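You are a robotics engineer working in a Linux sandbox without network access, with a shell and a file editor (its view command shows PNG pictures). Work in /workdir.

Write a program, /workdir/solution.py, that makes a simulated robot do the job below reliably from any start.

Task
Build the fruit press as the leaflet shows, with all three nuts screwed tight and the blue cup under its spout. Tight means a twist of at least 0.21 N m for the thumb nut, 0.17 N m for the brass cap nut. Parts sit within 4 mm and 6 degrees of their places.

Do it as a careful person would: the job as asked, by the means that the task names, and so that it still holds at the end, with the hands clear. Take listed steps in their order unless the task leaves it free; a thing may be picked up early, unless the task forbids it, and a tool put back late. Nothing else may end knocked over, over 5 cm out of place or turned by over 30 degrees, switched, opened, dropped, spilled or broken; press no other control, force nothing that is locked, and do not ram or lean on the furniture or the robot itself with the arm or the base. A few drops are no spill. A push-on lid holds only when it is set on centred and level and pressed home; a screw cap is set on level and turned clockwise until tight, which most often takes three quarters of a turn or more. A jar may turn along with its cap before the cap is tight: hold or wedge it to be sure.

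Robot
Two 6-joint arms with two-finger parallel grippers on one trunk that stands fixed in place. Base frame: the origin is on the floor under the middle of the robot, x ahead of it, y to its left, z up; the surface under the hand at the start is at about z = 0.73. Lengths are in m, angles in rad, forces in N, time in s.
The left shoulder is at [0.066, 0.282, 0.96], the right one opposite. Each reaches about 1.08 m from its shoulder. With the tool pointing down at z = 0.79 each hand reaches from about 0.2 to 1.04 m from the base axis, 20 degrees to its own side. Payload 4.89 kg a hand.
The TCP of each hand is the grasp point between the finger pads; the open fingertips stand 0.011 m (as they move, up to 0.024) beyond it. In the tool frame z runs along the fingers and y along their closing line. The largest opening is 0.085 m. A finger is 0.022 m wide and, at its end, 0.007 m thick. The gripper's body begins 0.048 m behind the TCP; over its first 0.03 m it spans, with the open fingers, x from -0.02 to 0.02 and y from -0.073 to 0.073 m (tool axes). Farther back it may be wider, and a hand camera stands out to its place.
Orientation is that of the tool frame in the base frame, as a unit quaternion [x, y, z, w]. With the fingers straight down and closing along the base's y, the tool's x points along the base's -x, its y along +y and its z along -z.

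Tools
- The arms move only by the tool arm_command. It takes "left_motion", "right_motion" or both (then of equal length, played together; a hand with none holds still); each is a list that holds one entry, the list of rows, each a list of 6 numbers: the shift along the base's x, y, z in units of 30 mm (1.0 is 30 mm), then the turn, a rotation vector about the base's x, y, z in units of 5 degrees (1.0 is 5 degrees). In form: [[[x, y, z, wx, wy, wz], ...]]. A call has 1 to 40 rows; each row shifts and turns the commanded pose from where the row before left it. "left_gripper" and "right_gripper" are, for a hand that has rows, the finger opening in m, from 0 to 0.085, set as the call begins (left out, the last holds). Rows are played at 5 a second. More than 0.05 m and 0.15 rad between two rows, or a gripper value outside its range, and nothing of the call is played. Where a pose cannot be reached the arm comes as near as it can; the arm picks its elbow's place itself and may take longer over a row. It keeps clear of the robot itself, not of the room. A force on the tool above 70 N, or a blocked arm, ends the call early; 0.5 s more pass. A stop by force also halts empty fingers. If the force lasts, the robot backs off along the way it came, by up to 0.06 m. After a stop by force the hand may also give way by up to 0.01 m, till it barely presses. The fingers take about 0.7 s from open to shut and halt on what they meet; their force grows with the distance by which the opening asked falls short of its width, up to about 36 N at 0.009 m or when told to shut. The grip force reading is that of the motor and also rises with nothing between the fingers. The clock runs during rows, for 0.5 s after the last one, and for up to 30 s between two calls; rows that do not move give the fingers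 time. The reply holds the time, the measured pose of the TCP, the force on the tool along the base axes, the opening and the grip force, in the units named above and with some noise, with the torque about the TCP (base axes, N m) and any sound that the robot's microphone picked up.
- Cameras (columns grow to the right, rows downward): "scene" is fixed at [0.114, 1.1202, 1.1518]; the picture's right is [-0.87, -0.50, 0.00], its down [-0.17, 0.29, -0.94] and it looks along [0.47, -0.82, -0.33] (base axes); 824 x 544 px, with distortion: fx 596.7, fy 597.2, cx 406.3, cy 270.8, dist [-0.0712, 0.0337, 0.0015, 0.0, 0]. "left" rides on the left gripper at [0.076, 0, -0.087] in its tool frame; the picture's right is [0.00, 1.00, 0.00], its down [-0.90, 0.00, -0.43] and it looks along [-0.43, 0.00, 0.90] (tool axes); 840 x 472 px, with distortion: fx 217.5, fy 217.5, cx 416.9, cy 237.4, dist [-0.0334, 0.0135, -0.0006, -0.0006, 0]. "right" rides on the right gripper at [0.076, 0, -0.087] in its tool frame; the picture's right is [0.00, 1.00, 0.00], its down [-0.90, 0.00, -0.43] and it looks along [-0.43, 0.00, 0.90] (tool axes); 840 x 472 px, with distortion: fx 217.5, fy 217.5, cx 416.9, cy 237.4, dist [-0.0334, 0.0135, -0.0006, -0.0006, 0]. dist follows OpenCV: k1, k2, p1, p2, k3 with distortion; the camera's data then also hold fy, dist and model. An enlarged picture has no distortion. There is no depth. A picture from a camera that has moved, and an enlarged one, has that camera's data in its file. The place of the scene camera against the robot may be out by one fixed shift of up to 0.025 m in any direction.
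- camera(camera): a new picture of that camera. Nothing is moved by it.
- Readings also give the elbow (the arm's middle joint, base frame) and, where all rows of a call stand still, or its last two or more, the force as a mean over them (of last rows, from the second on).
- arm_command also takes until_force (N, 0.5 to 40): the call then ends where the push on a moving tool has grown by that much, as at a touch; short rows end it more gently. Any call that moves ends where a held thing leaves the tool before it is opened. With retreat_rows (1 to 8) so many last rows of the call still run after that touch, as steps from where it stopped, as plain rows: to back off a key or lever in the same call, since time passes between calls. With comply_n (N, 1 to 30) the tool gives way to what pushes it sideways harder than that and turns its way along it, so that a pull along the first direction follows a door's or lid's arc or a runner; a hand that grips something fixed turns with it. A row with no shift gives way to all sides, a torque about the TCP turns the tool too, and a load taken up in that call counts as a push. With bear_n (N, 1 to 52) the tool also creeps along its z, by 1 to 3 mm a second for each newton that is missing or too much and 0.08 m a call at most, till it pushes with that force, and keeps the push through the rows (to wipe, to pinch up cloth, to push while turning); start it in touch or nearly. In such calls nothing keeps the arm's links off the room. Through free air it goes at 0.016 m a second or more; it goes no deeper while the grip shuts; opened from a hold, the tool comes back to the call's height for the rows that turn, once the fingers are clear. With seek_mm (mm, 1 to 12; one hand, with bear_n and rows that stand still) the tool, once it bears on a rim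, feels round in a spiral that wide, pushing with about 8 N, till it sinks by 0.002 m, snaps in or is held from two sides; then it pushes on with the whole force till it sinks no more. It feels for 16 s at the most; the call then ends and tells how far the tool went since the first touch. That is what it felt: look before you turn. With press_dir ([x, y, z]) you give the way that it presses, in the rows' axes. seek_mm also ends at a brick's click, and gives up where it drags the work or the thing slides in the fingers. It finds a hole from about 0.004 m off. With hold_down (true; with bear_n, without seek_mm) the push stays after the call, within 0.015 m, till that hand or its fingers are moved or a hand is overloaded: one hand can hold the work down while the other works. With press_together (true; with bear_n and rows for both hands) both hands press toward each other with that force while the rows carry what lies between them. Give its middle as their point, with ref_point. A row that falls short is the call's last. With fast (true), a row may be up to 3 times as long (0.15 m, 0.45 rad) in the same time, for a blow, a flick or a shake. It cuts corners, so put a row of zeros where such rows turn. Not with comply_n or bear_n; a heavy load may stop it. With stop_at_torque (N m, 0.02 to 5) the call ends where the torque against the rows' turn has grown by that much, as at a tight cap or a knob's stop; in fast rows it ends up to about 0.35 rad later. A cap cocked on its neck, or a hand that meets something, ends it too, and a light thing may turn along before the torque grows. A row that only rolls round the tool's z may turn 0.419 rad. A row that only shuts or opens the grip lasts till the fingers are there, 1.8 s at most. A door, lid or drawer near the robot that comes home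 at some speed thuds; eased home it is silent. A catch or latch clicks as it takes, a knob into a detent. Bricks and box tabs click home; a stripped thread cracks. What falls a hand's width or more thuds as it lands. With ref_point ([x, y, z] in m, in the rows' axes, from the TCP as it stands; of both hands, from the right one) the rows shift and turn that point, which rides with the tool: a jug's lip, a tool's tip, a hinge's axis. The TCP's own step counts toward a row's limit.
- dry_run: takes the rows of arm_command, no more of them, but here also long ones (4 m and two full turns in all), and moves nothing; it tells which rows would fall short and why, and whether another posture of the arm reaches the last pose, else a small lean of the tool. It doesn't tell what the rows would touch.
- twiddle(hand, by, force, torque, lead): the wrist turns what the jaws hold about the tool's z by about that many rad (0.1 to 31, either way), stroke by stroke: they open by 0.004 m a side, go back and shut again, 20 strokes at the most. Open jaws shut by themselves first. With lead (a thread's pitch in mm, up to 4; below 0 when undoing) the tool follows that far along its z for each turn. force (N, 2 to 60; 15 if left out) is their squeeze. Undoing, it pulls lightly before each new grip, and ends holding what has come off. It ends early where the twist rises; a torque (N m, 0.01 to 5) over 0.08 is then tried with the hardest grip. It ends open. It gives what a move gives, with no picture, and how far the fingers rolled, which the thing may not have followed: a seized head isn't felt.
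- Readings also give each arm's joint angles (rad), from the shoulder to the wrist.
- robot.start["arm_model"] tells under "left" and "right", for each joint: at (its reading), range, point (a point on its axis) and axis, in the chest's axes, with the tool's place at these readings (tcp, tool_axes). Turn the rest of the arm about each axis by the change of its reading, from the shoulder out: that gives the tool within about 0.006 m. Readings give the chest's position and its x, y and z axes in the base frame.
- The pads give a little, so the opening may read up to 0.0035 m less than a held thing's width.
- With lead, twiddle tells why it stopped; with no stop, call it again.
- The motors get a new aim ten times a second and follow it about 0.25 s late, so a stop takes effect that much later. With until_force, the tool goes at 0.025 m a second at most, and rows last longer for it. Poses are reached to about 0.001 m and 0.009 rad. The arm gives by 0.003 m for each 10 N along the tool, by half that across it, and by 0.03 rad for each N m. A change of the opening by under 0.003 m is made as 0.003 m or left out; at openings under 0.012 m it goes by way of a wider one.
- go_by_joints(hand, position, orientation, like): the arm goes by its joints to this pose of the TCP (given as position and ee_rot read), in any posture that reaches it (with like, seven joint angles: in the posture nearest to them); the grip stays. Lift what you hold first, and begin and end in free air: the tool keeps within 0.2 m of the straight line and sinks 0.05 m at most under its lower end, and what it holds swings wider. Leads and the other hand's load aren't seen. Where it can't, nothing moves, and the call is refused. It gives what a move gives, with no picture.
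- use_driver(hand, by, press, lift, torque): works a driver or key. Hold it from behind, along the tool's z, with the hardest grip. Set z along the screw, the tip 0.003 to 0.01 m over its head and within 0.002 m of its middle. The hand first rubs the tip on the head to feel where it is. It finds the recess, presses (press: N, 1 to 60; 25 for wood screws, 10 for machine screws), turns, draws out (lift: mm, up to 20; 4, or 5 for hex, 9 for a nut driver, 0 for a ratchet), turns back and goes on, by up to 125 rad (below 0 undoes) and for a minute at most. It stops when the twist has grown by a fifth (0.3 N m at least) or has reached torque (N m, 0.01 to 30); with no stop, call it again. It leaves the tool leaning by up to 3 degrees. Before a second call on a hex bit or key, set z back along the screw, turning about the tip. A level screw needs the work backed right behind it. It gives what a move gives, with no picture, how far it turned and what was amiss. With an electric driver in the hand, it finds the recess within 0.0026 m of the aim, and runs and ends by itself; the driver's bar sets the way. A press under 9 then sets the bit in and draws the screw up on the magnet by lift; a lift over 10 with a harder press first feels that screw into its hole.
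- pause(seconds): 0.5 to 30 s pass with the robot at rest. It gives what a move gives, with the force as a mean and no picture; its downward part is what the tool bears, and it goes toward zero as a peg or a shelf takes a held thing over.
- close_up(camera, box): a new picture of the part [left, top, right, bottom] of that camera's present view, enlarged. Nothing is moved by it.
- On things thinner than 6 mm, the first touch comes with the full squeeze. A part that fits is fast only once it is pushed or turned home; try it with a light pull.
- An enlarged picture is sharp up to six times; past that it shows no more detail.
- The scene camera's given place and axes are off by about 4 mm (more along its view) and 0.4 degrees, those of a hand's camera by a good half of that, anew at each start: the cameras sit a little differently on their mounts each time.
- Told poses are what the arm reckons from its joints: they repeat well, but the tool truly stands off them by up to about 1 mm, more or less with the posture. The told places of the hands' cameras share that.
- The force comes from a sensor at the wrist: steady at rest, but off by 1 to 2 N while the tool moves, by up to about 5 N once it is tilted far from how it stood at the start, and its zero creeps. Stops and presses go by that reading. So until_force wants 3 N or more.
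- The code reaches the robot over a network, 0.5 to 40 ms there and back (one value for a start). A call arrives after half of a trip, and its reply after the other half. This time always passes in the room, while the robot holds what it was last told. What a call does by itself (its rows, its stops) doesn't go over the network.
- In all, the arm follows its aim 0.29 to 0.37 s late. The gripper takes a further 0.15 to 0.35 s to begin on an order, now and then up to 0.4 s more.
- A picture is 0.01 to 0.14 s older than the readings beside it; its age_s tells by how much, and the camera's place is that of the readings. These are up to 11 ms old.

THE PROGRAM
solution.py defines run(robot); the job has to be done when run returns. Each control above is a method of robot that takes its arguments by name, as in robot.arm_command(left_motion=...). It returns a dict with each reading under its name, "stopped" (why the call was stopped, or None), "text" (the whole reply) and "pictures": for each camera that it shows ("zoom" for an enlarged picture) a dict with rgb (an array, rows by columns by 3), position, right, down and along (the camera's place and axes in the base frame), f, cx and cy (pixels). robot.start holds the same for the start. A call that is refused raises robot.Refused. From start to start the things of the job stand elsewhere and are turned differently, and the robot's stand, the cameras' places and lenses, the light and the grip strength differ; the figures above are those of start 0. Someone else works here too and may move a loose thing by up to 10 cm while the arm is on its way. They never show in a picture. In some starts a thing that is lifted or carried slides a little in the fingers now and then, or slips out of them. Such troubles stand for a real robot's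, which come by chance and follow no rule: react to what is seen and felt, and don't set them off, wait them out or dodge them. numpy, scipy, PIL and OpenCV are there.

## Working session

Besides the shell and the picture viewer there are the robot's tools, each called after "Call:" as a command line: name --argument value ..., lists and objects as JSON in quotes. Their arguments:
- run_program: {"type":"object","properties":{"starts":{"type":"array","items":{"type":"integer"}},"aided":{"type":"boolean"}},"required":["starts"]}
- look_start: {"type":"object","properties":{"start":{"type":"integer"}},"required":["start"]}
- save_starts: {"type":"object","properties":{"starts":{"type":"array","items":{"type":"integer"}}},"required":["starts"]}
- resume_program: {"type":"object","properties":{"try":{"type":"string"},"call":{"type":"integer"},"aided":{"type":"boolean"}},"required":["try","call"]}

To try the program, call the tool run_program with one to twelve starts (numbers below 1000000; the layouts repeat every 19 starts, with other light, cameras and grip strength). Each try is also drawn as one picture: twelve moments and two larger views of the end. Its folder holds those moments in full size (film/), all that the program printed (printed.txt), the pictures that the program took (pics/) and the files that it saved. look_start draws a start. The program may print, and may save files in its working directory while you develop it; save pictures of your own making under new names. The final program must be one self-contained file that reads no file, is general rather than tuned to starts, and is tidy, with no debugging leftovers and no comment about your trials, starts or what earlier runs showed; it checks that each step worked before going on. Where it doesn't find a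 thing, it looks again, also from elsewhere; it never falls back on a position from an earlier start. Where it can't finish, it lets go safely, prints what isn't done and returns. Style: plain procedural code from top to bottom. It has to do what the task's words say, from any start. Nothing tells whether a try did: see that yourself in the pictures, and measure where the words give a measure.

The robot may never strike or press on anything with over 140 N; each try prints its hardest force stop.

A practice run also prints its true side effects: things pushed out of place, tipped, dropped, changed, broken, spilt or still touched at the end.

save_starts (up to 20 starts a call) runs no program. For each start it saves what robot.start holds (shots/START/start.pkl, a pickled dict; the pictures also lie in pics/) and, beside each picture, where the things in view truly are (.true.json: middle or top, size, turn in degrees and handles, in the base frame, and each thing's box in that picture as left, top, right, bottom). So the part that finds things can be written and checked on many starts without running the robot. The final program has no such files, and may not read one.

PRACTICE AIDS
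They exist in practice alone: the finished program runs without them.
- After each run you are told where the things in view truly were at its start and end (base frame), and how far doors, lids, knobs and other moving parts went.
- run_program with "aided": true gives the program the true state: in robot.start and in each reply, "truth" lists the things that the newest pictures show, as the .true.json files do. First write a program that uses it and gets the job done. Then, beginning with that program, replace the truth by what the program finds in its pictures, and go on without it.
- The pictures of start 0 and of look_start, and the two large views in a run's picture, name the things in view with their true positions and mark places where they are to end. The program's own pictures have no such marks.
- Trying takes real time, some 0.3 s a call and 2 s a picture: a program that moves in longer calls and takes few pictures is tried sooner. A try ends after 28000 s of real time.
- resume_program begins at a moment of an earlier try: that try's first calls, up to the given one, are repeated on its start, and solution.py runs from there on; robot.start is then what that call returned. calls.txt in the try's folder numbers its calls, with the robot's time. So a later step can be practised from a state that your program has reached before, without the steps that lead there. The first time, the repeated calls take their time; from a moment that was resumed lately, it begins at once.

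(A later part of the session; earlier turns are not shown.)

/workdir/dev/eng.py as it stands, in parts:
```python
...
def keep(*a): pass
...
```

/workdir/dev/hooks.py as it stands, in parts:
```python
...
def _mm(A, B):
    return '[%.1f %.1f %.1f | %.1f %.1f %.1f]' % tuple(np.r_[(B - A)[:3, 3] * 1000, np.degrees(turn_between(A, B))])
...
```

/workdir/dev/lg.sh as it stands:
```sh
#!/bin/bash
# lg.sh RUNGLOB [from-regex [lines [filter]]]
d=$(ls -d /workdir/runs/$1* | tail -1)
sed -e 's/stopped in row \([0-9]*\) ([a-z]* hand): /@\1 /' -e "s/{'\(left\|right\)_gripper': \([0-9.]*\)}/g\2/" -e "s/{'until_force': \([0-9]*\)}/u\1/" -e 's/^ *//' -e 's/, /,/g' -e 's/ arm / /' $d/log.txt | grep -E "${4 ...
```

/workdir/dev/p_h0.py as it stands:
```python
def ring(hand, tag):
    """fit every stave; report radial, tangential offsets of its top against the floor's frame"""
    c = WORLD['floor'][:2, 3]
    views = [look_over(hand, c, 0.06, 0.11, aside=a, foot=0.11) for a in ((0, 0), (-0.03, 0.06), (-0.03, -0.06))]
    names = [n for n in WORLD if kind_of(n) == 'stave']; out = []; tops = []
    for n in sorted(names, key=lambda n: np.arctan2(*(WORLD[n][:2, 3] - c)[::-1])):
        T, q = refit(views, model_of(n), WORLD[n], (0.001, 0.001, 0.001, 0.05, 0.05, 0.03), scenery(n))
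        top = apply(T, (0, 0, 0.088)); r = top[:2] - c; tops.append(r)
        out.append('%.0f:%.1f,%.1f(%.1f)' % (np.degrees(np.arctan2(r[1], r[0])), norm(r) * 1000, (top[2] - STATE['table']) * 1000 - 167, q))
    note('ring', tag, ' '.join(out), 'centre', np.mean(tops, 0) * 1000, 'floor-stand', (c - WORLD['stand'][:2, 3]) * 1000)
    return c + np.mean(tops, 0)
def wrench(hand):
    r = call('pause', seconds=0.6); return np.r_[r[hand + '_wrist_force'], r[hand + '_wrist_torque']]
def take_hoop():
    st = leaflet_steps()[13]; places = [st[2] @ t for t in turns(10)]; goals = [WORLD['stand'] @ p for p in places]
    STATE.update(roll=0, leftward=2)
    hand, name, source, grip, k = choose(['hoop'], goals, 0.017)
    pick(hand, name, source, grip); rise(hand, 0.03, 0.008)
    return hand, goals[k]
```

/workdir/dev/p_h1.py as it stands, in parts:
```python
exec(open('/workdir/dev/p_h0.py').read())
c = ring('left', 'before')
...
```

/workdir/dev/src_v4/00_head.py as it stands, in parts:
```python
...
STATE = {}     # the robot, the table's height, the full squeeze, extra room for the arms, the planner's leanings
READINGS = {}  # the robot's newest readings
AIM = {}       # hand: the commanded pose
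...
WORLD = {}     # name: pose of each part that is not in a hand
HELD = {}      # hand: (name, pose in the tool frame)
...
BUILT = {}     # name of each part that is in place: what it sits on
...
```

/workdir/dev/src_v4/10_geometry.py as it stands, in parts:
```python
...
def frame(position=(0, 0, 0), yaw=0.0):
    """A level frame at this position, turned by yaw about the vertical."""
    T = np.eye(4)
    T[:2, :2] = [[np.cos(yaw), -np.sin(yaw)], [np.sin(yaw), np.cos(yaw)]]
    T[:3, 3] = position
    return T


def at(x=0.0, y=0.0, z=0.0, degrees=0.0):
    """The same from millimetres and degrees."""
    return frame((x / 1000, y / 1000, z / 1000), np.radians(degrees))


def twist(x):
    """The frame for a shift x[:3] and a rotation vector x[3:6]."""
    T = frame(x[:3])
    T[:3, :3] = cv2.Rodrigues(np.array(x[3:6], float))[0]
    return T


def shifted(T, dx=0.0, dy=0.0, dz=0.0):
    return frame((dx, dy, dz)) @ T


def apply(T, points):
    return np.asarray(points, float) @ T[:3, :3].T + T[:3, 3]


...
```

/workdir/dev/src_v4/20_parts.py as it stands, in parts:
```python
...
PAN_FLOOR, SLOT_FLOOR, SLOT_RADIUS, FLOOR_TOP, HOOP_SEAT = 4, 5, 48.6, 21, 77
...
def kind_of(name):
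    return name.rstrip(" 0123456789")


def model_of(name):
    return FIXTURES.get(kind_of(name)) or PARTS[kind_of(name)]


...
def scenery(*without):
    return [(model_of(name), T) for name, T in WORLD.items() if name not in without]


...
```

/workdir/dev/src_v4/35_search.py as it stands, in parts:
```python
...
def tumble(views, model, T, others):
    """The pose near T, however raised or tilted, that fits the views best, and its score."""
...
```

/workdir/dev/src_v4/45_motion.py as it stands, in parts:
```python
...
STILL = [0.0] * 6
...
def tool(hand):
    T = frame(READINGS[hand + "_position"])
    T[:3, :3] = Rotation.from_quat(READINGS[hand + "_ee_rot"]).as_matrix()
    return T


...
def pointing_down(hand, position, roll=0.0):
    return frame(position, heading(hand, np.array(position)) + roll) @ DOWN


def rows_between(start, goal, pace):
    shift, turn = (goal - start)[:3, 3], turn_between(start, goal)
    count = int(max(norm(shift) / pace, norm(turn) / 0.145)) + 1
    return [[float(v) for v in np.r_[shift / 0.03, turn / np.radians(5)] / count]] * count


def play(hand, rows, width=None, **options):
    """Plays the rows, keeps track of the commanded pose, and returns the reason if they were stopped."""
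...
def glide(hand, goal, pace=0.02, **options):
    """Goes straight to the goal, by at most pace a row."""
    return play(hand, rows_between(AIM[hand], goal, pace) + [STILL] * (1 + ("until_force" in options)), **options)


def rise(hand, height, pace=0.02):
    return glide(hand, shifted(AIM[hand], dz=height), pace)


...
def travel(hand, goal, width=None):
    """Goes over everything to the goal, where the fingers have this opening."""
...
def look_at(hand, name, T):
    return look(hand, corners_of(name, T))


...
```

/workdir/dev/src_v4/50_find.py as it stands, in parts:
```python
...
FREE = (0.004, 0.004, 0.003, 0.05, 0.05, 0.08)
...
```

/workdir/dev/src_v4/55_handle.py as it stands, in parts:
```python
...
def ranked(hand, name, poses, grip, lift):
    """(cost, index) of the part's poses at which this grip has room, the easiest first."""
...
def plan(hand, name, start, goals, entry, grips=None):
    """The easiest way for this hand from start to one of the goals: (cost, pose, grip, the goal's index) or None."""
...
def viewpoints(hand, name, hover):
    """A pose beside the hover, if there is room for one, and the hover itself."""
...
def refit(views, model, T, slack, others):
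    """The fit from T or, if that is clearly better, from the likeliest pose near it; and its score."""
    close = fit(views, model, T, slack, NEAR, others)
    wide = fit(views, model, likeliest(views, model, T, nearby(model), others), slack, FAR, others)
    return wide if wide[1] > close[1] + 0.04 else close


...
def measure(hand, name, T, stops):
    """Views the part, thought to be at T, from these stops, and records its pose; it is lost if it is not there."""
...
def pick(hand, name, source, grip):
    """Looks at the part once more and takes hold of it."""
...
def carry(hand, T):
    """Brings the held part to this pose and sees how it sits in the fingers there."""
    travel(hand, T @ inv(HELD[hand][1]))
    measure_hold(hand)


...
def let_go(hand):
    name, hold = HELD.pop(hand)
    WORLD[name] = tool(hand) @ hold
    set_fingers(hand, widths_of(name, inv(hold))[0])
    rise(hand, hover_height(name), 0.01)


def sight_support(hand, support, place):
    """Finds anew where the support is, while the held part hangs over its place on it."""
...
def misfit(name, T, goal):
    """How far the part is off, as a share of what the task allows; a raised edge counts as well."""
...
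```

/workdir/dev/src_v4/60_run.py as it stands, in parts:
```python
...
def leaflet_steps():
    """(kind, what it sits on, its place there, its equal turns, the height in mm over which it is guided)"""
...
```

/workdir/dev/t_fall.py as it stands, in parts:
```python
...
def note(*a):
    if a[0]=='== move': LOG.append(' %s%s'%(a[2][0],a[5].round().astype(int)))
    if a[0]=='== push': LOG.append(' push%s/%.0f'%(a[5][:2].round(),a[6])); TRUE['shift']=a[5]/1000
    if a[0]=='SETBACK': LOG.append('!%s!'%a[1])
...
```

View /workdir/m.png

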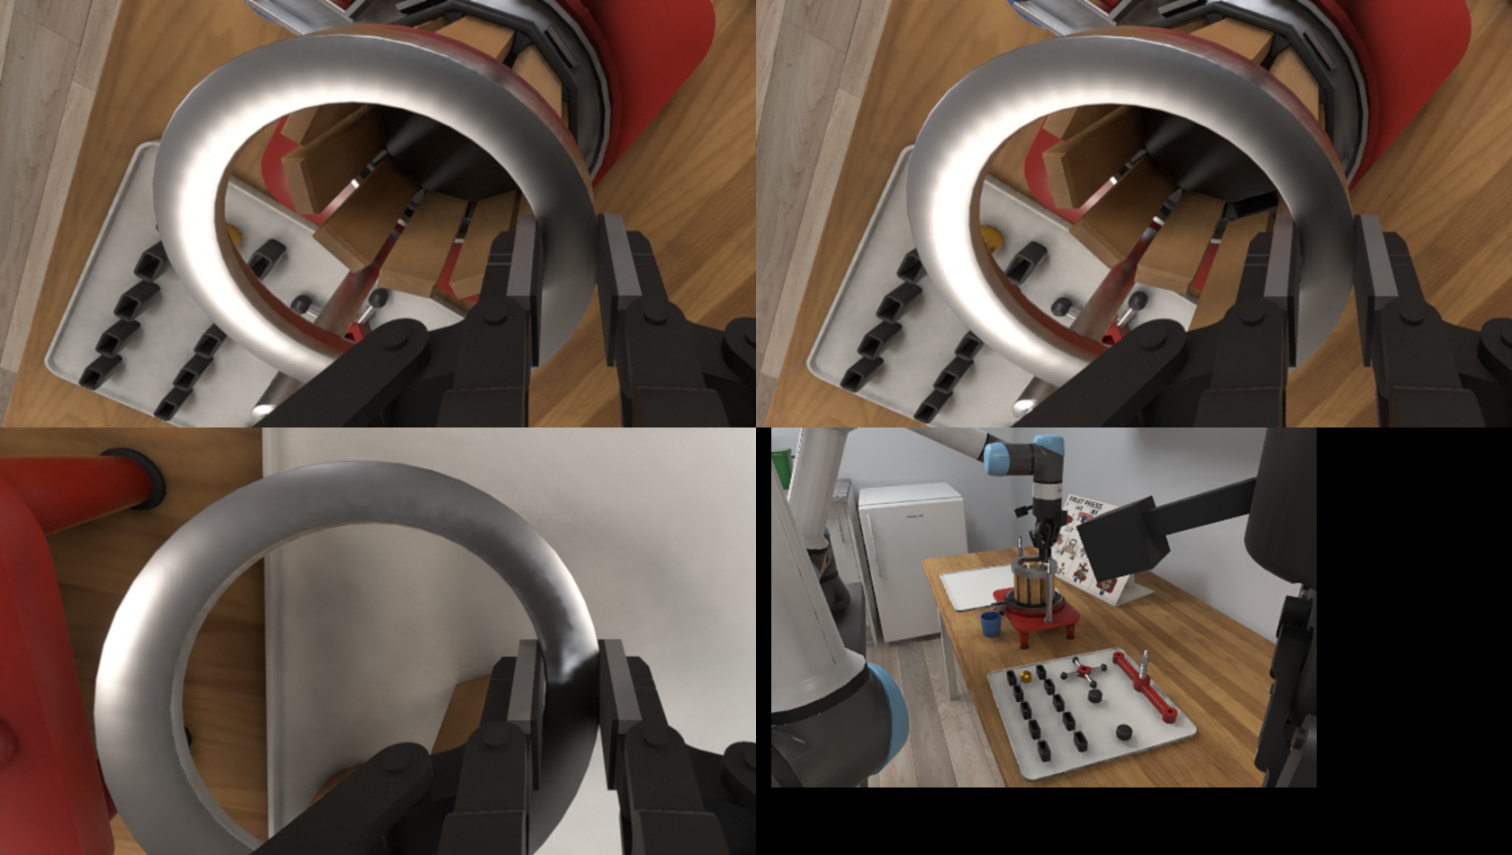

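```bash
cat > /tmp/wob.py <<'EOF'
import numpy as np
from itertools import product
rng=np.random.default_rng(0); N=400
err=rng.normal(0,0.7,(N,2)); dh=rng.normal(0,0.7,N); dt=rng.normal(0,0.6,(N,2)); ph=rng.uniform(0,36,N)
ang=np.radians(ph[:,None]+np.repeat(np.arange(10)*36,2)+np.tile([-12.4,12.4],10)); U=np.stack([np.cos(ang),np.sin(ang)],-1)
def ev(t,d,turns,b0,b1,ext):
    s=np.linspace(0,1,200); mean=(t+ext)*(1-2*s)         # height of the ledge's middle over the tops
    psi=2*np.pi*turns*s; beta=np.radians(b0+(b1-b0)*s)
    low=np.stack([np.cos(psi),np.sin(psi)],-1); off=d*np.stack([np.cos(psi+beta),np.sin(psi+beta)],-1)
    H=mean[None,None]+dh[:,None,None]-t*np.einsum('nkc,sc->nks',U,low)+np.einsum('nkc,nc->nk',U,dt)[...,None]
    C=0.4+np.einsum('nkc,sc->nks',U,off)+np.einsum('nkc,nc->nk',U,err)[...,None]
    down=np.maximum(0,-np.diff(H,axis=2))
    rub=(down*((C+np.maximum(H,0))[...,1:]<0)*(H[...,1:]>-0.0)).sum(2).max(1)
    cross=(H[...,:-1]>0)&(H[...,1:]<=0)
    worst=np.where(cross,C[...,1:],9).min((1,2))
    return (worst<0).mean(),(worst<-0.5).mean(),np.percentile(rub,90),(H[...,0].min(1)<0).mean(),(H[...,-1].max(1)>0).mean()
R=[]
for t,d,turns,b0,b1,ext in product((3,4),(2.5,3.5),(0.75,1,1.5,2),(0,30,60),(150,180,200),(1.8,)):
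    R.append((ev(t,d,turns,b0,b1,ext),(t,d,turns,b0,b1)))
for key in product((3,4),(2.5,3.5)):
    for r in sorted([r for r in R if r[1][:2]==key],key=lambda r:r[0][0]+r[0][1])[:4]: print(np.round(r[0],2),r[1])
EOF
python /tmp/wob.py
```

```text
[0.01 0.   0.   0.02 0.02] (3, 2.5, 1.5, 0, 180)
[0.02 0.   0.   0.02 0.02] (3, 2.5, 2, 0, 180)
[0.01 0.   0.   0.02 0.02] (3, 2.5, 1.5, 0, 200)
[0.02 0.   0.   0.02 0.02] (3, 2.5, 1.5, 30, 150)
[0.   0.   0.   0.02 0.02] (3, 3.5, 2, 0, 180)
[0.   0.   0.   0.02 0.02] (3, 3.5, 1.5, 0, 180)
[0.01 0.   0.   0.02 0.02] (3, 3.5, 1.5, 0, 200)
[0.01 0.   0.   0.02 0.02] (3, 3.5, 1.5, 30, 150)
[0.   0.   0.   0.02 0.02] (4, 2.5, 1.5, 0, 180)
[0.   0.   0.   0.02 0.02] (4, 2.5, 1.5, 0, 200)
[0.   0.   0.   0.02 0.02] (4, 2.5, 2, 0, 180)
[0.   0.   0.   0.02 0.02] (4, 2.5, 2, 0, 150)
[0.   0.   0.   0.02 0.02] (4, 3.5, 1.5, 0, 180)
[0.   0.   0.   0.02 0.02] (4, 3.5, 1.5, 0, 200)
[0.   0.   0.   0.02 0.02] (4, 3.5, 1.5, 30, 150)
[0.   0.   0.   0.02 0.02] (4, 3.5, 2, 0, 180)
```

```bash
cd /workdir; cat >> dev/p_h0.py <<'EOF'
def wobble(hand, T, rock=0.063, sway=0.003, top=0.0163, bottom=0.0057):
    hold = HELD[hand][1]
    side = np.arctan2(*(T @ inv(hold) - T)[1::-1, 3])
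    poses = []
    for s in np.linspace(0, 1, 33):
        low, out = frame(yaw=side + 3 * np.pi * s), frame(yaw=side + 4 * np.pi * s)
        move = twist(np.r_[sway * out[:2, 0], top + (bottom - top) * s, rock * low[:3, 1]])
        poses.append(frame(T[:3, 3]) @ move @ frame(-T[:3, 3]) @ T @ inv(hold))
    glide(hand, shifted(poses[0], dz=0.008)); glide(hand, poses[0], 0.003)
    rows = [rows_between(a, b, 0.01)[0] for a, b in zip(poses, poses[1:])]
    return play(hand, rows + [STILL] * 2, until_force=5)
def report(hand, G):
    T = WORLD['hoop']; model = model_of('hoop'); views = []
    for stop in viewpoints(hand, 'hoop', AIM[hand])[::-1]:
        if norm(stop - AIM[hand]) > 0.01: travel(hand, stop)
        views.append(look_at(hand, 'hoop', G))
    T, q = max(refit(views, model, G, FREE, scenery('hoop')), tumble(views, model, G, scenery('hoop')), key=lambda m: m[1])
    note('result', _mm(G, T), q, 'misfit', misfit('hoop', T, G)); print('result', _mm(G, T), round(q, 2)); WORLD['hoop'] = T
    keep('res', views, [(model, T)], scenery('hoop'))
EOF
cat > dev/p_h2.py <<'EOF'
exec(open('/workdir/dev/p_h0.py').read())
hand, G = take_hoop()
carry(hand, shifted(G, dz=0.042)); hold = HELD[hand][1]
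s = wobble(hand, G); note('wobble', bool(s), _mm(G, tool(hand) @ hold))
s = glide(hand, shifted(G @ inv(hold), dz=0.007), 0.002, until_force=5); note('level', bool(s), _mm(G, tool(hand) @ hold))
s = glide(hand, shifted(G @ inv(hold), dz=0.0), 0.001, until_force=3); note('lower', bool(s), _mm(G, tool(hand) @ hold))
let_go(hand); report(hand, G)
EOF
echo '{"first":13,"last":12,"from":"044_start63","post":"p_h2.py"}' > dev/cfg.json
```

```text
(no output)
```

Call:
resume_program --try "044_start63" --call 307

```text
start 63: the program ran to its end; ended at 554 s after 21 calls; force stops 0; side effects: none; picture: runs/046_start63/film.png
truly, at the start (base frame, m): fruit press stand middle [0.615, 0.201, 0.846], turned -90.0 degrees; tasting cup middle [0.447, 0.489, 0.762], turned 84.0 degrees; juice pan middle [0.662, 0.583, 0.746], turned -90.0 degrees; basket floor middle [0.492, 0.603, 0.745], turned -90.0 degrees; wooden stave middle [0.471, -0.031, 0.779], turned -93.0 degrees; wooden stave middle [0.468, -0.087, 0.779], turned -93.0 degrees; wooden stave middle [0.465, -0.143, 0.779], turned -93.0 degrees; wooden stave middle [0.462, -0.199, 0.779], turned -93.0 degrees; wooden stave middle [0.459, -0.255, 0.779], turned -93.0 degrees; wooden stave middle [0.541, -0.035, 0.779], turned -93.0 degrees; wooden stave middle [0.538, -0.091, 0.779], turned -93.0 degrees; wooden stave middle [0.535, -0.147, 0.779], turned -93.0 degrees; wooden stave middle [0.532, -0.203, 0.779], turned -93.0 degrees; wooden stave middle [0.529, -0.259, 0.779], turned -93.0 degrees; basket hoop middle [0.565, 0.427, 0.745], turned -90.0 degrees; press plunger middle [0.707, 0.42, 0.78], turned -90.0 degrees
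truly, at the end (base frame, m): fruit press stand middle [0.615, 0.201, 0.846], turned -90.0 degrees; tasting cup middle [0.49, 0.201, 0.757], turned 54.0 degrees; juice pan middle [0.594, 0.201, 0.811], turned -90.0 degrees; basket floor middle [0.615, 0.2, 0.814], turned 163.0 degrees; wooden stave middle [0.662, 0.201, 0.853], turned -89.0 degrees; wooden stave middle [0.652, 0.174, 0.853], turned 55.0 degrees; wooden stave middle [0.629, 0.156, 0.853], turned 19.0 degrees; wooden stave middle [0.598, 0.248, 0.853], turned 19.0 degrees; wooden stave middle [0.575, 0.171, 0.853], turned -53.0 degrees; wooden stave middle [0.654, 0.23, 0.853], turned -53.0 degrees; wooden stave middle [0.629, 0.248, 0.853], turned -17.0 degrees; wooden stave middle [0.6, 0.156, 0.853], turned -17.0 degrees; wooden stave middle [0.574, 0.229, 0.853], turned 55.0 degrees; wooden stave middle [0.565, 0.199, 0.853], turned -88.0 degrees; basket hoop middle [0.609, 0.207, 0.895], turned -162.0 degrees; press plunger middle [0.707, 0.42, 0.78], turned -90.0 degrees
result [-5.8 6.2 4.1 | -3.8 -0.5 0.0] 0.67
```

```bash
cd /workdir; W=200 dev/lg.sh 046_ "^hold" 30
```

```text
hold [-0.8 0.9 0.2 | -0.6 -0.7 -0.0] 0.73 0.73 0.73
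#319 537s l n=3  [0.663,0.2341,0.936] F [0.2,0.5,-0.4] w 0.0168 42.1 
#320 538s l n=4  [0.6632,0.2341,0.9282] F [0.7,0.2,0.1] w 0.0168 42.9 
#321 546s l n=34 u5 [0.6594,0.2312,0.9239] F [-0.7,-1.9,0.3] w 0.0172 42.3 
wobble False [1.5 2.0 6.2 | 2.4 -2.1 -0.4]
#322 547s l n=4 u5 [0.659,0.2311,0.9222] F [1.8,0.9,0.5] w 0.0172 43.5 
level False [-0.5 0.9 7.4 | 0.9 0.7 -0.3]
#323 548s l n=10 u3 [0.6594,0.2319,0.9215] F [0.5,0.6,1.7] w 0.0172 42.8 @4 TOUCH
lower True [-0.1 1.3 7.1 | 0.3 0.7 -0.2]
#324 550s l n=2 g0.026 [0.6592,0.2308,0.9215] F [1.1,0.2,1.2] w 0.0261 0.0 
#325 552s l n=5  [0.6587,0.231,0.9533] F [0.6,0.2,0.7] w 0.0261 0.0 
#327 554s l n=7  [0.7158,0.2721,1.0027] F [-0.2,0.1,1.2] w 0.0261 0.1 
result [-5.8 6.2 4.1 | -3.8 -0.5 0.0] 0.67 misfit 2.47
```

```bash
cd /workdir; grep -E "STEP 1[23]" runs/044_start63/log.txt; cat > dev/p_h3.py <<'EOF'
exec(open('/workdir/dev/p_h0.py').read())
sn = [n for n in WORLD if kind_of(n) == 'stave' and n not in BUILT][0]
S = WORLD[sn]; STATE.update(roll=0, leftward=2)
hand = 'left'; travel(hand, pointing_down(hand, S[:3, 3] + (0.03, 0, 0.16)), 0.026)
S = measure(hand, sn, S, viewpoints(hand, sn, AIM[hand])[::-1])
def hoop_at(r, z, flip=0, b=0): return S @ at(degrees=flip) @ at(0, -r, 88 - z, b)
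best = None
for flip in (0, 180):
    for b in (40, -40):
        w = plan(hand, 'hoop', WORLD['hoop'], [hoop_at(49.6, 0, flip, b)], 0.017)
        if w and (best is None or w[0] < best[0][0]): best = (w, flip, b)
w, flip, b = best; pick(hand, 'hoop', w[1], w[2]); rise(hand, 0.03, 0.008)
carry(hand, hoop_at(49.6, -22, flip, b)); hold = HELD[hand][1]
def stave_now():
    v = [look_at(hand, sn, S)]; oth = scenery(sn) + [(model_of('hoop'), tool(hand) @ hold)]
    T, q = refit(v, model_of(sn), S, FREE, oth); keep('st', v, [(model_of(sn), T)], oth); return T, q
for r in (47, 48.3, 49.6, 50.3, 51, 52):
    glide(hand, hoop_at(r, -4, flip, b) @ inv(hold), 0.004); W0 = wrench(hand)
    s = glide(hand, hoop_at(r, 15, flip, b) @ inv(hold), 0.001, until_force=3)
    P = apply(inv(tool(hand) @ hold), apply(S, (0, 0, 0.088))) * 1000
    note('probe', r, 'r', norm(P[:2]), 'z', P[2], bool(s), (wrench(hand) - W0)[:3] @ (S @ at(degrees=flip))[:3, :3])
    if s and P[2] < 13:
        for _ in range(7):
            rise(hand, -0.0012); W = wrench(hand) - W0; P = apply(inv(tool(hand) @ hold), apply(S, (0, 0, 0.088))) * 1000
            note('probe     ', norm(P[:2]), 'z', P[2], W[:3] @ (S @ at(degrees=flip))[:3, :3], str(READINGS['left_width']))
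            if W[2] > 12: break
    glide(hand, hoop_at(r, -12, flip, b) @ inv(hold), 0.003)
    T, q = stave_now(); note('probe stave', _mm(S, T), q)
    if q < 0.35 or T[2, 3] > S[2, 3] + 0.003: break
EOF
echo '{"first":12,"last":11,"from":"044_start63","post":"p_h3.py"}' > dev/cfg.json
```

```text
STEP 12 after call 287 real 552
STEP 13 after call 307 real 585
```

Call:
resume_program --try "044_start63" --call 287

```text
start 63: the program ran to its end; ended at 585 s after 51 calls; force stops 0; side effects: press hoop is still touched; picture: runs/047_start63/film.png
truly, at the start (base frame, m): fruit press stand middle [0.615, 0.201, 0.846], turned -90.0 degrees; tasting cup middle [0.447, 0.489, 0.762], turned 84.0 degrees; juice pan middle [0.662, 0.583, 0.746], turned -90.0 degrees; basket floor middle [0.492, 0.603, 0.745], turned -90.0 degrees; wooden stave middle [0.471, -0.031, 0.779], turned -93.0 degrees; wooden stave middle [0.468, -0.087, 0.779], turned -93.0 degrees; wooden stave middle [0.465, -0.143, 0.779], turned -93.0 degrees; wooden stave middle [0.462, -0.199, 0.779], turned -93.0 degrees; wooden stave middle [0.459, -0.255, 0.779], turned -93.0 degrees; wooden stave middle [0.541, -0.035, 0.779], turned -93.0 degrees; wooden stave middle [0.538, -0.091, 0.779], turned -93.0 degrees; wooden stave middle [0.535, -0.147, 0.779], turned -93.0 degrees; wooden stave middle [0.532, -0.203, 0.779], turned -93.0 degrees; wooden stave middle [0.529, -0.259, 0.779], turned -93.0 degrees; basket hoop middle [0.565, 0.427, 0.745], turned -90.0 degrees; press plunger middle [0.707, 0.42, 0.78], turned -90.0 degrees
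truly, at the end (base frame, m): fruit press stand middle [0.615, 0.201, 0.846], turned -90.0 degrees; tasting cup middle [0.49, 0.201, 0.757], turned 54.0 degrees; juice pan middle [0.594, 0.201, 0.811], turned -90.0 degrees; basket floor middle [0.616, 0.201, 0.814], turned 162.0 degrees; wooden stave middle [0.665, 0.2, 0.853], turned -90.0 degrees; wooden stave middle [0.656, 0.171, 0.853], turned 54.0 degrees; wooden stave middle [0.631, 0.154, 0.853], turned 18.0 degrees; wooden stave middle [0.601, 0.248, 0.853], turned 18.0 degrees; wooden stave middle [0.576, 0.172, 0.853], turned -54.0 degrees; wooden stave middle [0.656, 0.23, 0.853], turned -54.0 degrees; wooden stave middle [0.632, 0.248, 0.853], turned -18.0 degrees; wooden stave middle [0.601, 0.154, 0.853], turned -18.0 degrees; wooden stave middle [0.576, 0.23, 0.853], turned 54.0 degrees; wooden stave middle [0.528, -0.259, 0.779], turned -93.0 degrees; basket hoop middle [0.477, -0.255, 0.846], turned -159.0 degrees; press plunger middle [0.707, 0.42, 0.78], turned -90.0 degrees
```

```bash
cd /workdir; W=130 dev/lg.sh 047_ . 80 "probe|hold|FAIL|Error|line|meas"
```

```text
measured stave 0 [0.9 0.8 0.3 | 0.4 -0.1 0.1] 0.74 z 5.32
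measured hoop [0.1 0.3 0.1 | 0.3 -0.1 0.0] 0.56 z 5.07
hold [-0.8 0.6 0.2 | -0.7 -0.3 -0.0] 0.63 0.63 0.63
probe 47 r 47.16 z 15.54 False [-0.03  0.5   0.3 ]
probe stave [-0.0 -0.1 0.0 | -0.1 0.4 -0.0] 0.62
probe 48.3 r 48.52 z 15.24 False [ 0.11 -0.19 -0.2 ]
probe stave [-0.2 -0.1 -0.0 | -0.3 0.6 -0.1] 0.56
probe 49.6 r 49.76 z 15.04 False [-0.81  0.15  0.1 ]
probe stave [-0.4 -0.2 -0.0 | -0.3 0.6 -0.1] 0.59
probe 50.3 r 50.42 z 15.14 False [-0.11  0.19  0.2 ]
probe stave [-0.7 0.5 -0.3 | -1.0 0.4 -0.0] 0.55
probe 51 r 51.09 z 15.24 False [-0.5   0.07 -0.3 ]
probe stave [0.3 -1.1 0.6 | 0.6 1.1 -1.6] 0.5
probe 52 r 52.49 z 15.04 False [-0.19 -0.21 -0.2 ]
probe stave [-0.3 -0.4 0.1 | 0.1 0.2 -0.3] 0.42
```

```bash
cd /workdir; python - <<'EOF'
s=open('dev/p_h3.py').read()
s=s[:s.index('for r in (47')]+'''
out = []
for db in np.arange(0, 19.6, 1.5):
    r = 50.8; bb = b + np.sign(b) * db
    glide(hand, hoop_at(r, -4, flip, bb) @ inv(hold), 0.004)
    s = glide(hand, hoop_at(r, 13, flip, bb) @ inv(hold), 0.0015, until_force=3)
    P = apply(inv(tool(hand) @ hold), apply(S, (0, 0, 0.088))) * 1000
    note('probe', db, 'r', norm(P[:2]), 'z', P[2], bool(s))
    glide(hand, hoop_at(r, -8, flip, bb) @ inv(hold), 0.003)
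    if s:
        T, q = stave_now(); note('probe stave', _mm(S, T), q)
        if T[2, 3] > S[2, 3] + 0.003: break
rise(hand, 0.02)
st = leaflet_steps()[13]; goals = [WORLD['floor'] @ at(z=HOOP_SEAT) @ t for t in turns(10)]
G = goals[ranked(hand, 'hoop', goals, inv(hold), 0.04)[0][1]]
carry(hand, shifted(G, dz=0.042)); sight_support(hand, 'floor', inv(WORLD['floor']) @ G); G[:2, 3] = WORLD['floor'][:2, 3]
hold = HELD[hand][1]
glide(hand, shifted(G @ inv(hold), dz=0.025)); glide(hand, shifted(G @ inv(hold), dz=0.018), 0.003)
s = glide(hand, shifted(G @ inv(hold), dz=0.003), 0.001, until_force=3)
note('probe basket', _mm(G, tool(hand) @ hold), bool(s))
let_go(hand); report(hand, G)
'''
open('dev/p_h3.py','w').write(s)
EOF
```

```text
(no output)
```

Call:
resume_program --try "044_start63" --call 287

```text
start 63: the program ran to its end; ended at 632 s after 70 calls; force stops 0; side effects: none; picture: runs/048_start63/film.png
truly, at the start (base frame, m): fruit press stand middle [0.615, 0.201, 0.846], turned -90.0 degrees; tasting cup middle [0.447, 0.489, 0.762], turned 84.0 degrees; juice pan middle [0.662, 0.583, 0.746], turned -90.0 degrees; basket floor middle [0.492, 0.603, 0.745], turned -90.0 degrees; wooden stave middle [0.471, -0.031, 0.779], turned -93.0 degrees; wooden stave middle [0.468, -0.087, 0.779], turned -93.0 degrees; wooden stave middle [0.465, -0.143, 0.779], turned -93.0 degrees; wooden stave middle [0.462, -0.199, 0.779], turned -93.0 degrees; wooden stave middle [0.459, -0.255, 0.779], turned -93.0 degrees; wooden stave middle [0.541, -0.035, 0.779], turned -93.0 degrees; wooden stave middle [0.538, -0.091, 0.779], turned -93.0 degrees; wooden stave middle [0.535, -0.147, 0.779], turned -93.0 degrees; wooden stave middle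 [0.532, -0.203, 0.779], turned -93.0 degrees; wooden stave middle [0.529, -0.259, 0.779], turned -93.0 degrees; basket hoop middle [0.565, 0.427, 0.745], turned -90.0 degrees; press plunger middle [0.707, 0.42, 0.78], turned -90.0 degrees
truly, at the end (base frame, m): fruit press stand middle [0.615, 0.201, 0.846], turned -90.0 degrees; tasting cup middle [0.49, 0.201, 0.757], turned 54.0 degrees; juice pan middle [0.594, 0.201, 0.811], turned -90.0 degrees; basket floor middle [0.616, 0.201, 0.814], turned 162.0 degrees; wooden stave middle [0.665, 0.201, 0.853], turned -90.0 degrees; wooden stave middle [0.654, 0.173, 0.853], turned 54.0 degrees; wooden stave middle [0.63, 0.156, 0.853], turned 18.0 degrees; wooden stave middle [0.601, 0.249, 0.853], turned 18.0 degrees; wooden stave middle [0.577, 0.173, 0.853], turned -54.0 degrees; wooden stave middle [0.656, 0.23, 0.853], turned -54.0 degrees; wooden stave middle [0.632, 0.248, 0.853], turned -18.0 degrees; wooden stave middle [0.601, 0.156, 0.853], turned -18.0 degrees; wooden stave middle [0.576, 0.23, 0.853], turned 54.0 degrees; wooden stave middle [0.528, -0.259, 0.779], turned -93.0 degrees; basket hoop middle [0.615, 0.208, 0.897], turned -160.0 degrees; press plunger middle [0.707, 0.42, 0.78], turned -90.0 degrees
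result [-1.3 6.3 6.7 | -4.3 -0.7 0.0] 0.72
```

```bash
cd /workdir; W=130 dev/lg.sh 048_ . 80 "probe|hold|FAIL|Error|line|result|support"
```

```text
hold [-0.8 0.2 0.5 | -0.6 -0.5 -0.0] 0.64 0.64 0.64
probe 0.0 r 50.85 z 12.56 False
probe 1.5 r 50.83 z 12.73 False
probe 3.0 r 50.95 z 13.0 False
probe 4.5 r 51.16 z 13.62 False
probe 6.0 r 50.74 z 13.37 False
probe 7.5 r 50.82 z 13.4 False
probe 9.0 r 51.28 z 13.43 False
probe 10.5 r 51.19 z 13.28 False
probe 12.0 r 51.19 z 13.48 False
probe 13.5 r 50.93 z 13.58 False
probe 15.0 r 50.65 z 12.76 False
probe 16.5 r 51.09 z 13.69 False
probe 18.0 r 51.32 z 12.96 False
probe 19.5 r 51.33 z 13.23 False
hold [0.2 0.2 0.3 | -0.0 0.1 0.0] 0.73 0.73 0.73
support floor [0.7 0.3 0.0 | 0.0 0.0 0.2] 0.5
probe basket [0.2 0.1 10.5 | 0.5 0.4 -0.0] True
result [-1.3 6.3 6.7 | -4.3 -0.7 0.0] 0.72 misfit 2.46
```

```bash
cd /workdir; ls; ls dev src; wc -l src/*; cat dev/cfg.json; cat dev/p_h0.py
```

```text
dev
m.png
m1.png
m2.png
m3.png
pics
runs
shots
solution.py
src
start0
dev:
D17.pkl
F2.pkl
L17.pkl
S17.pkl
base0.py
build.py
cfg.json
clean.py
draw.py
ed.py
eng.py
fit2.py
fit3.py
fit4.py
fitL.py
fitR.py
hooks.py
lg.sh
mem.txt
mont.py
names.py
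p_floor.py
p_h0.py
p_h1.py
p_h2.py
p_h3.py
p_hoop.py
p_hoop2.py
p_hoop3.py
p_hoop4.py
p_id.py
p_small.py
shapefit.py
src_v1
src_v2
src_v3
src_v4
t_a.py
t_arm.py
t_b.py
t_cal.py
t_close.py
t_close2.py
t_close3.py
t_col.py
t_cup.py
t_drop.py
t_fall.py
t_hold.py
t_id.py
t_idv.py
t_plan.py
t_reach.py
t_search.py
t_sim.py
t_surv.py
tools.py
x_drop.py
x_gather.py
x_grip.py
x_reach.py
x_rec.py
x_shapes.py
x_steps.py

src:
00_head.py
10_geometry.py
20_parts.py
30_vision.py
35_search.py
40_room.py
45_motion.py
50_find.py
55_handle.py
57_recover.py
60_run.py
   36 src/00_head.py
  123 src/10_geometry.py
  139 src/20_parts.py
  150 src/30_vision.py
  151 src/35_search.py
  122 src/40_room.py
  175 src/45_motion.py
  210 src/50_find.py
  376 src/55_handle.py
  209 src/57_recover.py
  123 src/60_run.py
 1814 total
{"first":12,"last":11,"from":"044_start63","post":"p_h3.py"}
def ring(hand, tag):
    """fit every stave; report radial, tangential offsets of its top against the floor's frame"""
    c = WORLD['floor'][:2, 3]
    views = [look_over(hand, c, 0.06, 0.11, aside=a, foot=0.11) for a in ((0, 0), (-0.03, 0.06), (-0.03, -0.06))]
    names = [n for n in WORLD if kind_of(n) == 'stave']; out = []; tops = []
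    for n in sorted(names, key=lambda n: np.arctan2(*(WORLD[n][:2, 3] - c)[::-1])):
        T, q = refit(views, model_of(n), WORLD[n], (0.001, 0.001, 0.001, 0.05, 0.05, 0.03), scenery(n))
        top = apply(T, (0, 0, 0.088)); r = top[:2] - c; tops.append(r)
        out.append('%.0f:%.1f,%.1f(%.1f)' % (np.degrees(np.arctan2(r[1], r[0])), norm(r) * 1000, (top[2] - STATE['table']) * 1000 - 167, q))
    note('ring', tag, ' '.join(out), 'centre', np.mean(tops, 0) * 1000, 'floor-stand', (c - WORLD['stand'][:2, 3]) * 1000)
    return c + np.mean(tops, 0)
def wrench(hand):
    r = call('pause', seconds=0.6); return np.r_[r[hand + '_wrist_force'], r[hand + '_wrist_torque']]
def take_hoop():
    st = leaflet_steps()[13]; places = [st[2] @ t for t in turns(10)]; goals = [WORLD['stand'] @ p for p in places]
    STATE.update(roll=0, leftward=2)
    hand, name, source, grip, k = choose(['hoop'], goals, 0.017)
    pick(hand, name, source, grip); rise(hand, 0.03, 0.008)
    return hand, goals[k]
def wobble(hand, T, rock=0.063, sway=0.003, top=0.0163, bottom=0.0057):
    hold = HELD[hand][1]
    side = np.arctan2(*(T @ inv(hold) - T)[1::-1, 3])
    poses = []
    for s in np.linspace(0, 1, 33):
        low, out = frame(yaw=side + 3 * np.pi * s), frame(yaw=side + 4 * np.pi * s)
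        move = twist(np.r_[sway * out[:2, 0], top + (bottom - top) * s, rock * low[:3, 1]])
        poses.append(frame(T[:3, 3]) @ move @ frame(-T[:3, 3]) @ T @ inv(hold))
    glide(hand, shifted(poses[0], dz=0.008)); glide(hand, poses[0], 0.003)
    rows = [rows_between(a, b, 0.01)[0] for a, b in zip(poses, poses[1:])]
    return play(hand, rows + [STILL] * 2, until_force=5)
def report(hand, G):
    T = WORLD['hoop']; model = model_of('hoop'); views = []
    for stop in viewpoints(hand, 'hoop', AIM[hand])[::-1]:
        if norm(stop - AIM[hand]) > 0.01: travel(hand, stop)
        views.append(look_at(hand, 'hoop', G))
    T, q = max(refit(views, model, G, FREE, scenery('hoop')), tumble(views, model, G, scenery('hoop')), key=lambda m: m[1])
    note('result', _mm(G, T), q, 'misfit', misfit('hoop', T, G)); print('result', _mm(G, T), round(q, 2)); WORLD['hoop'] = T
    keep('res', views, [(model, T)], scenery('hoop'))
```

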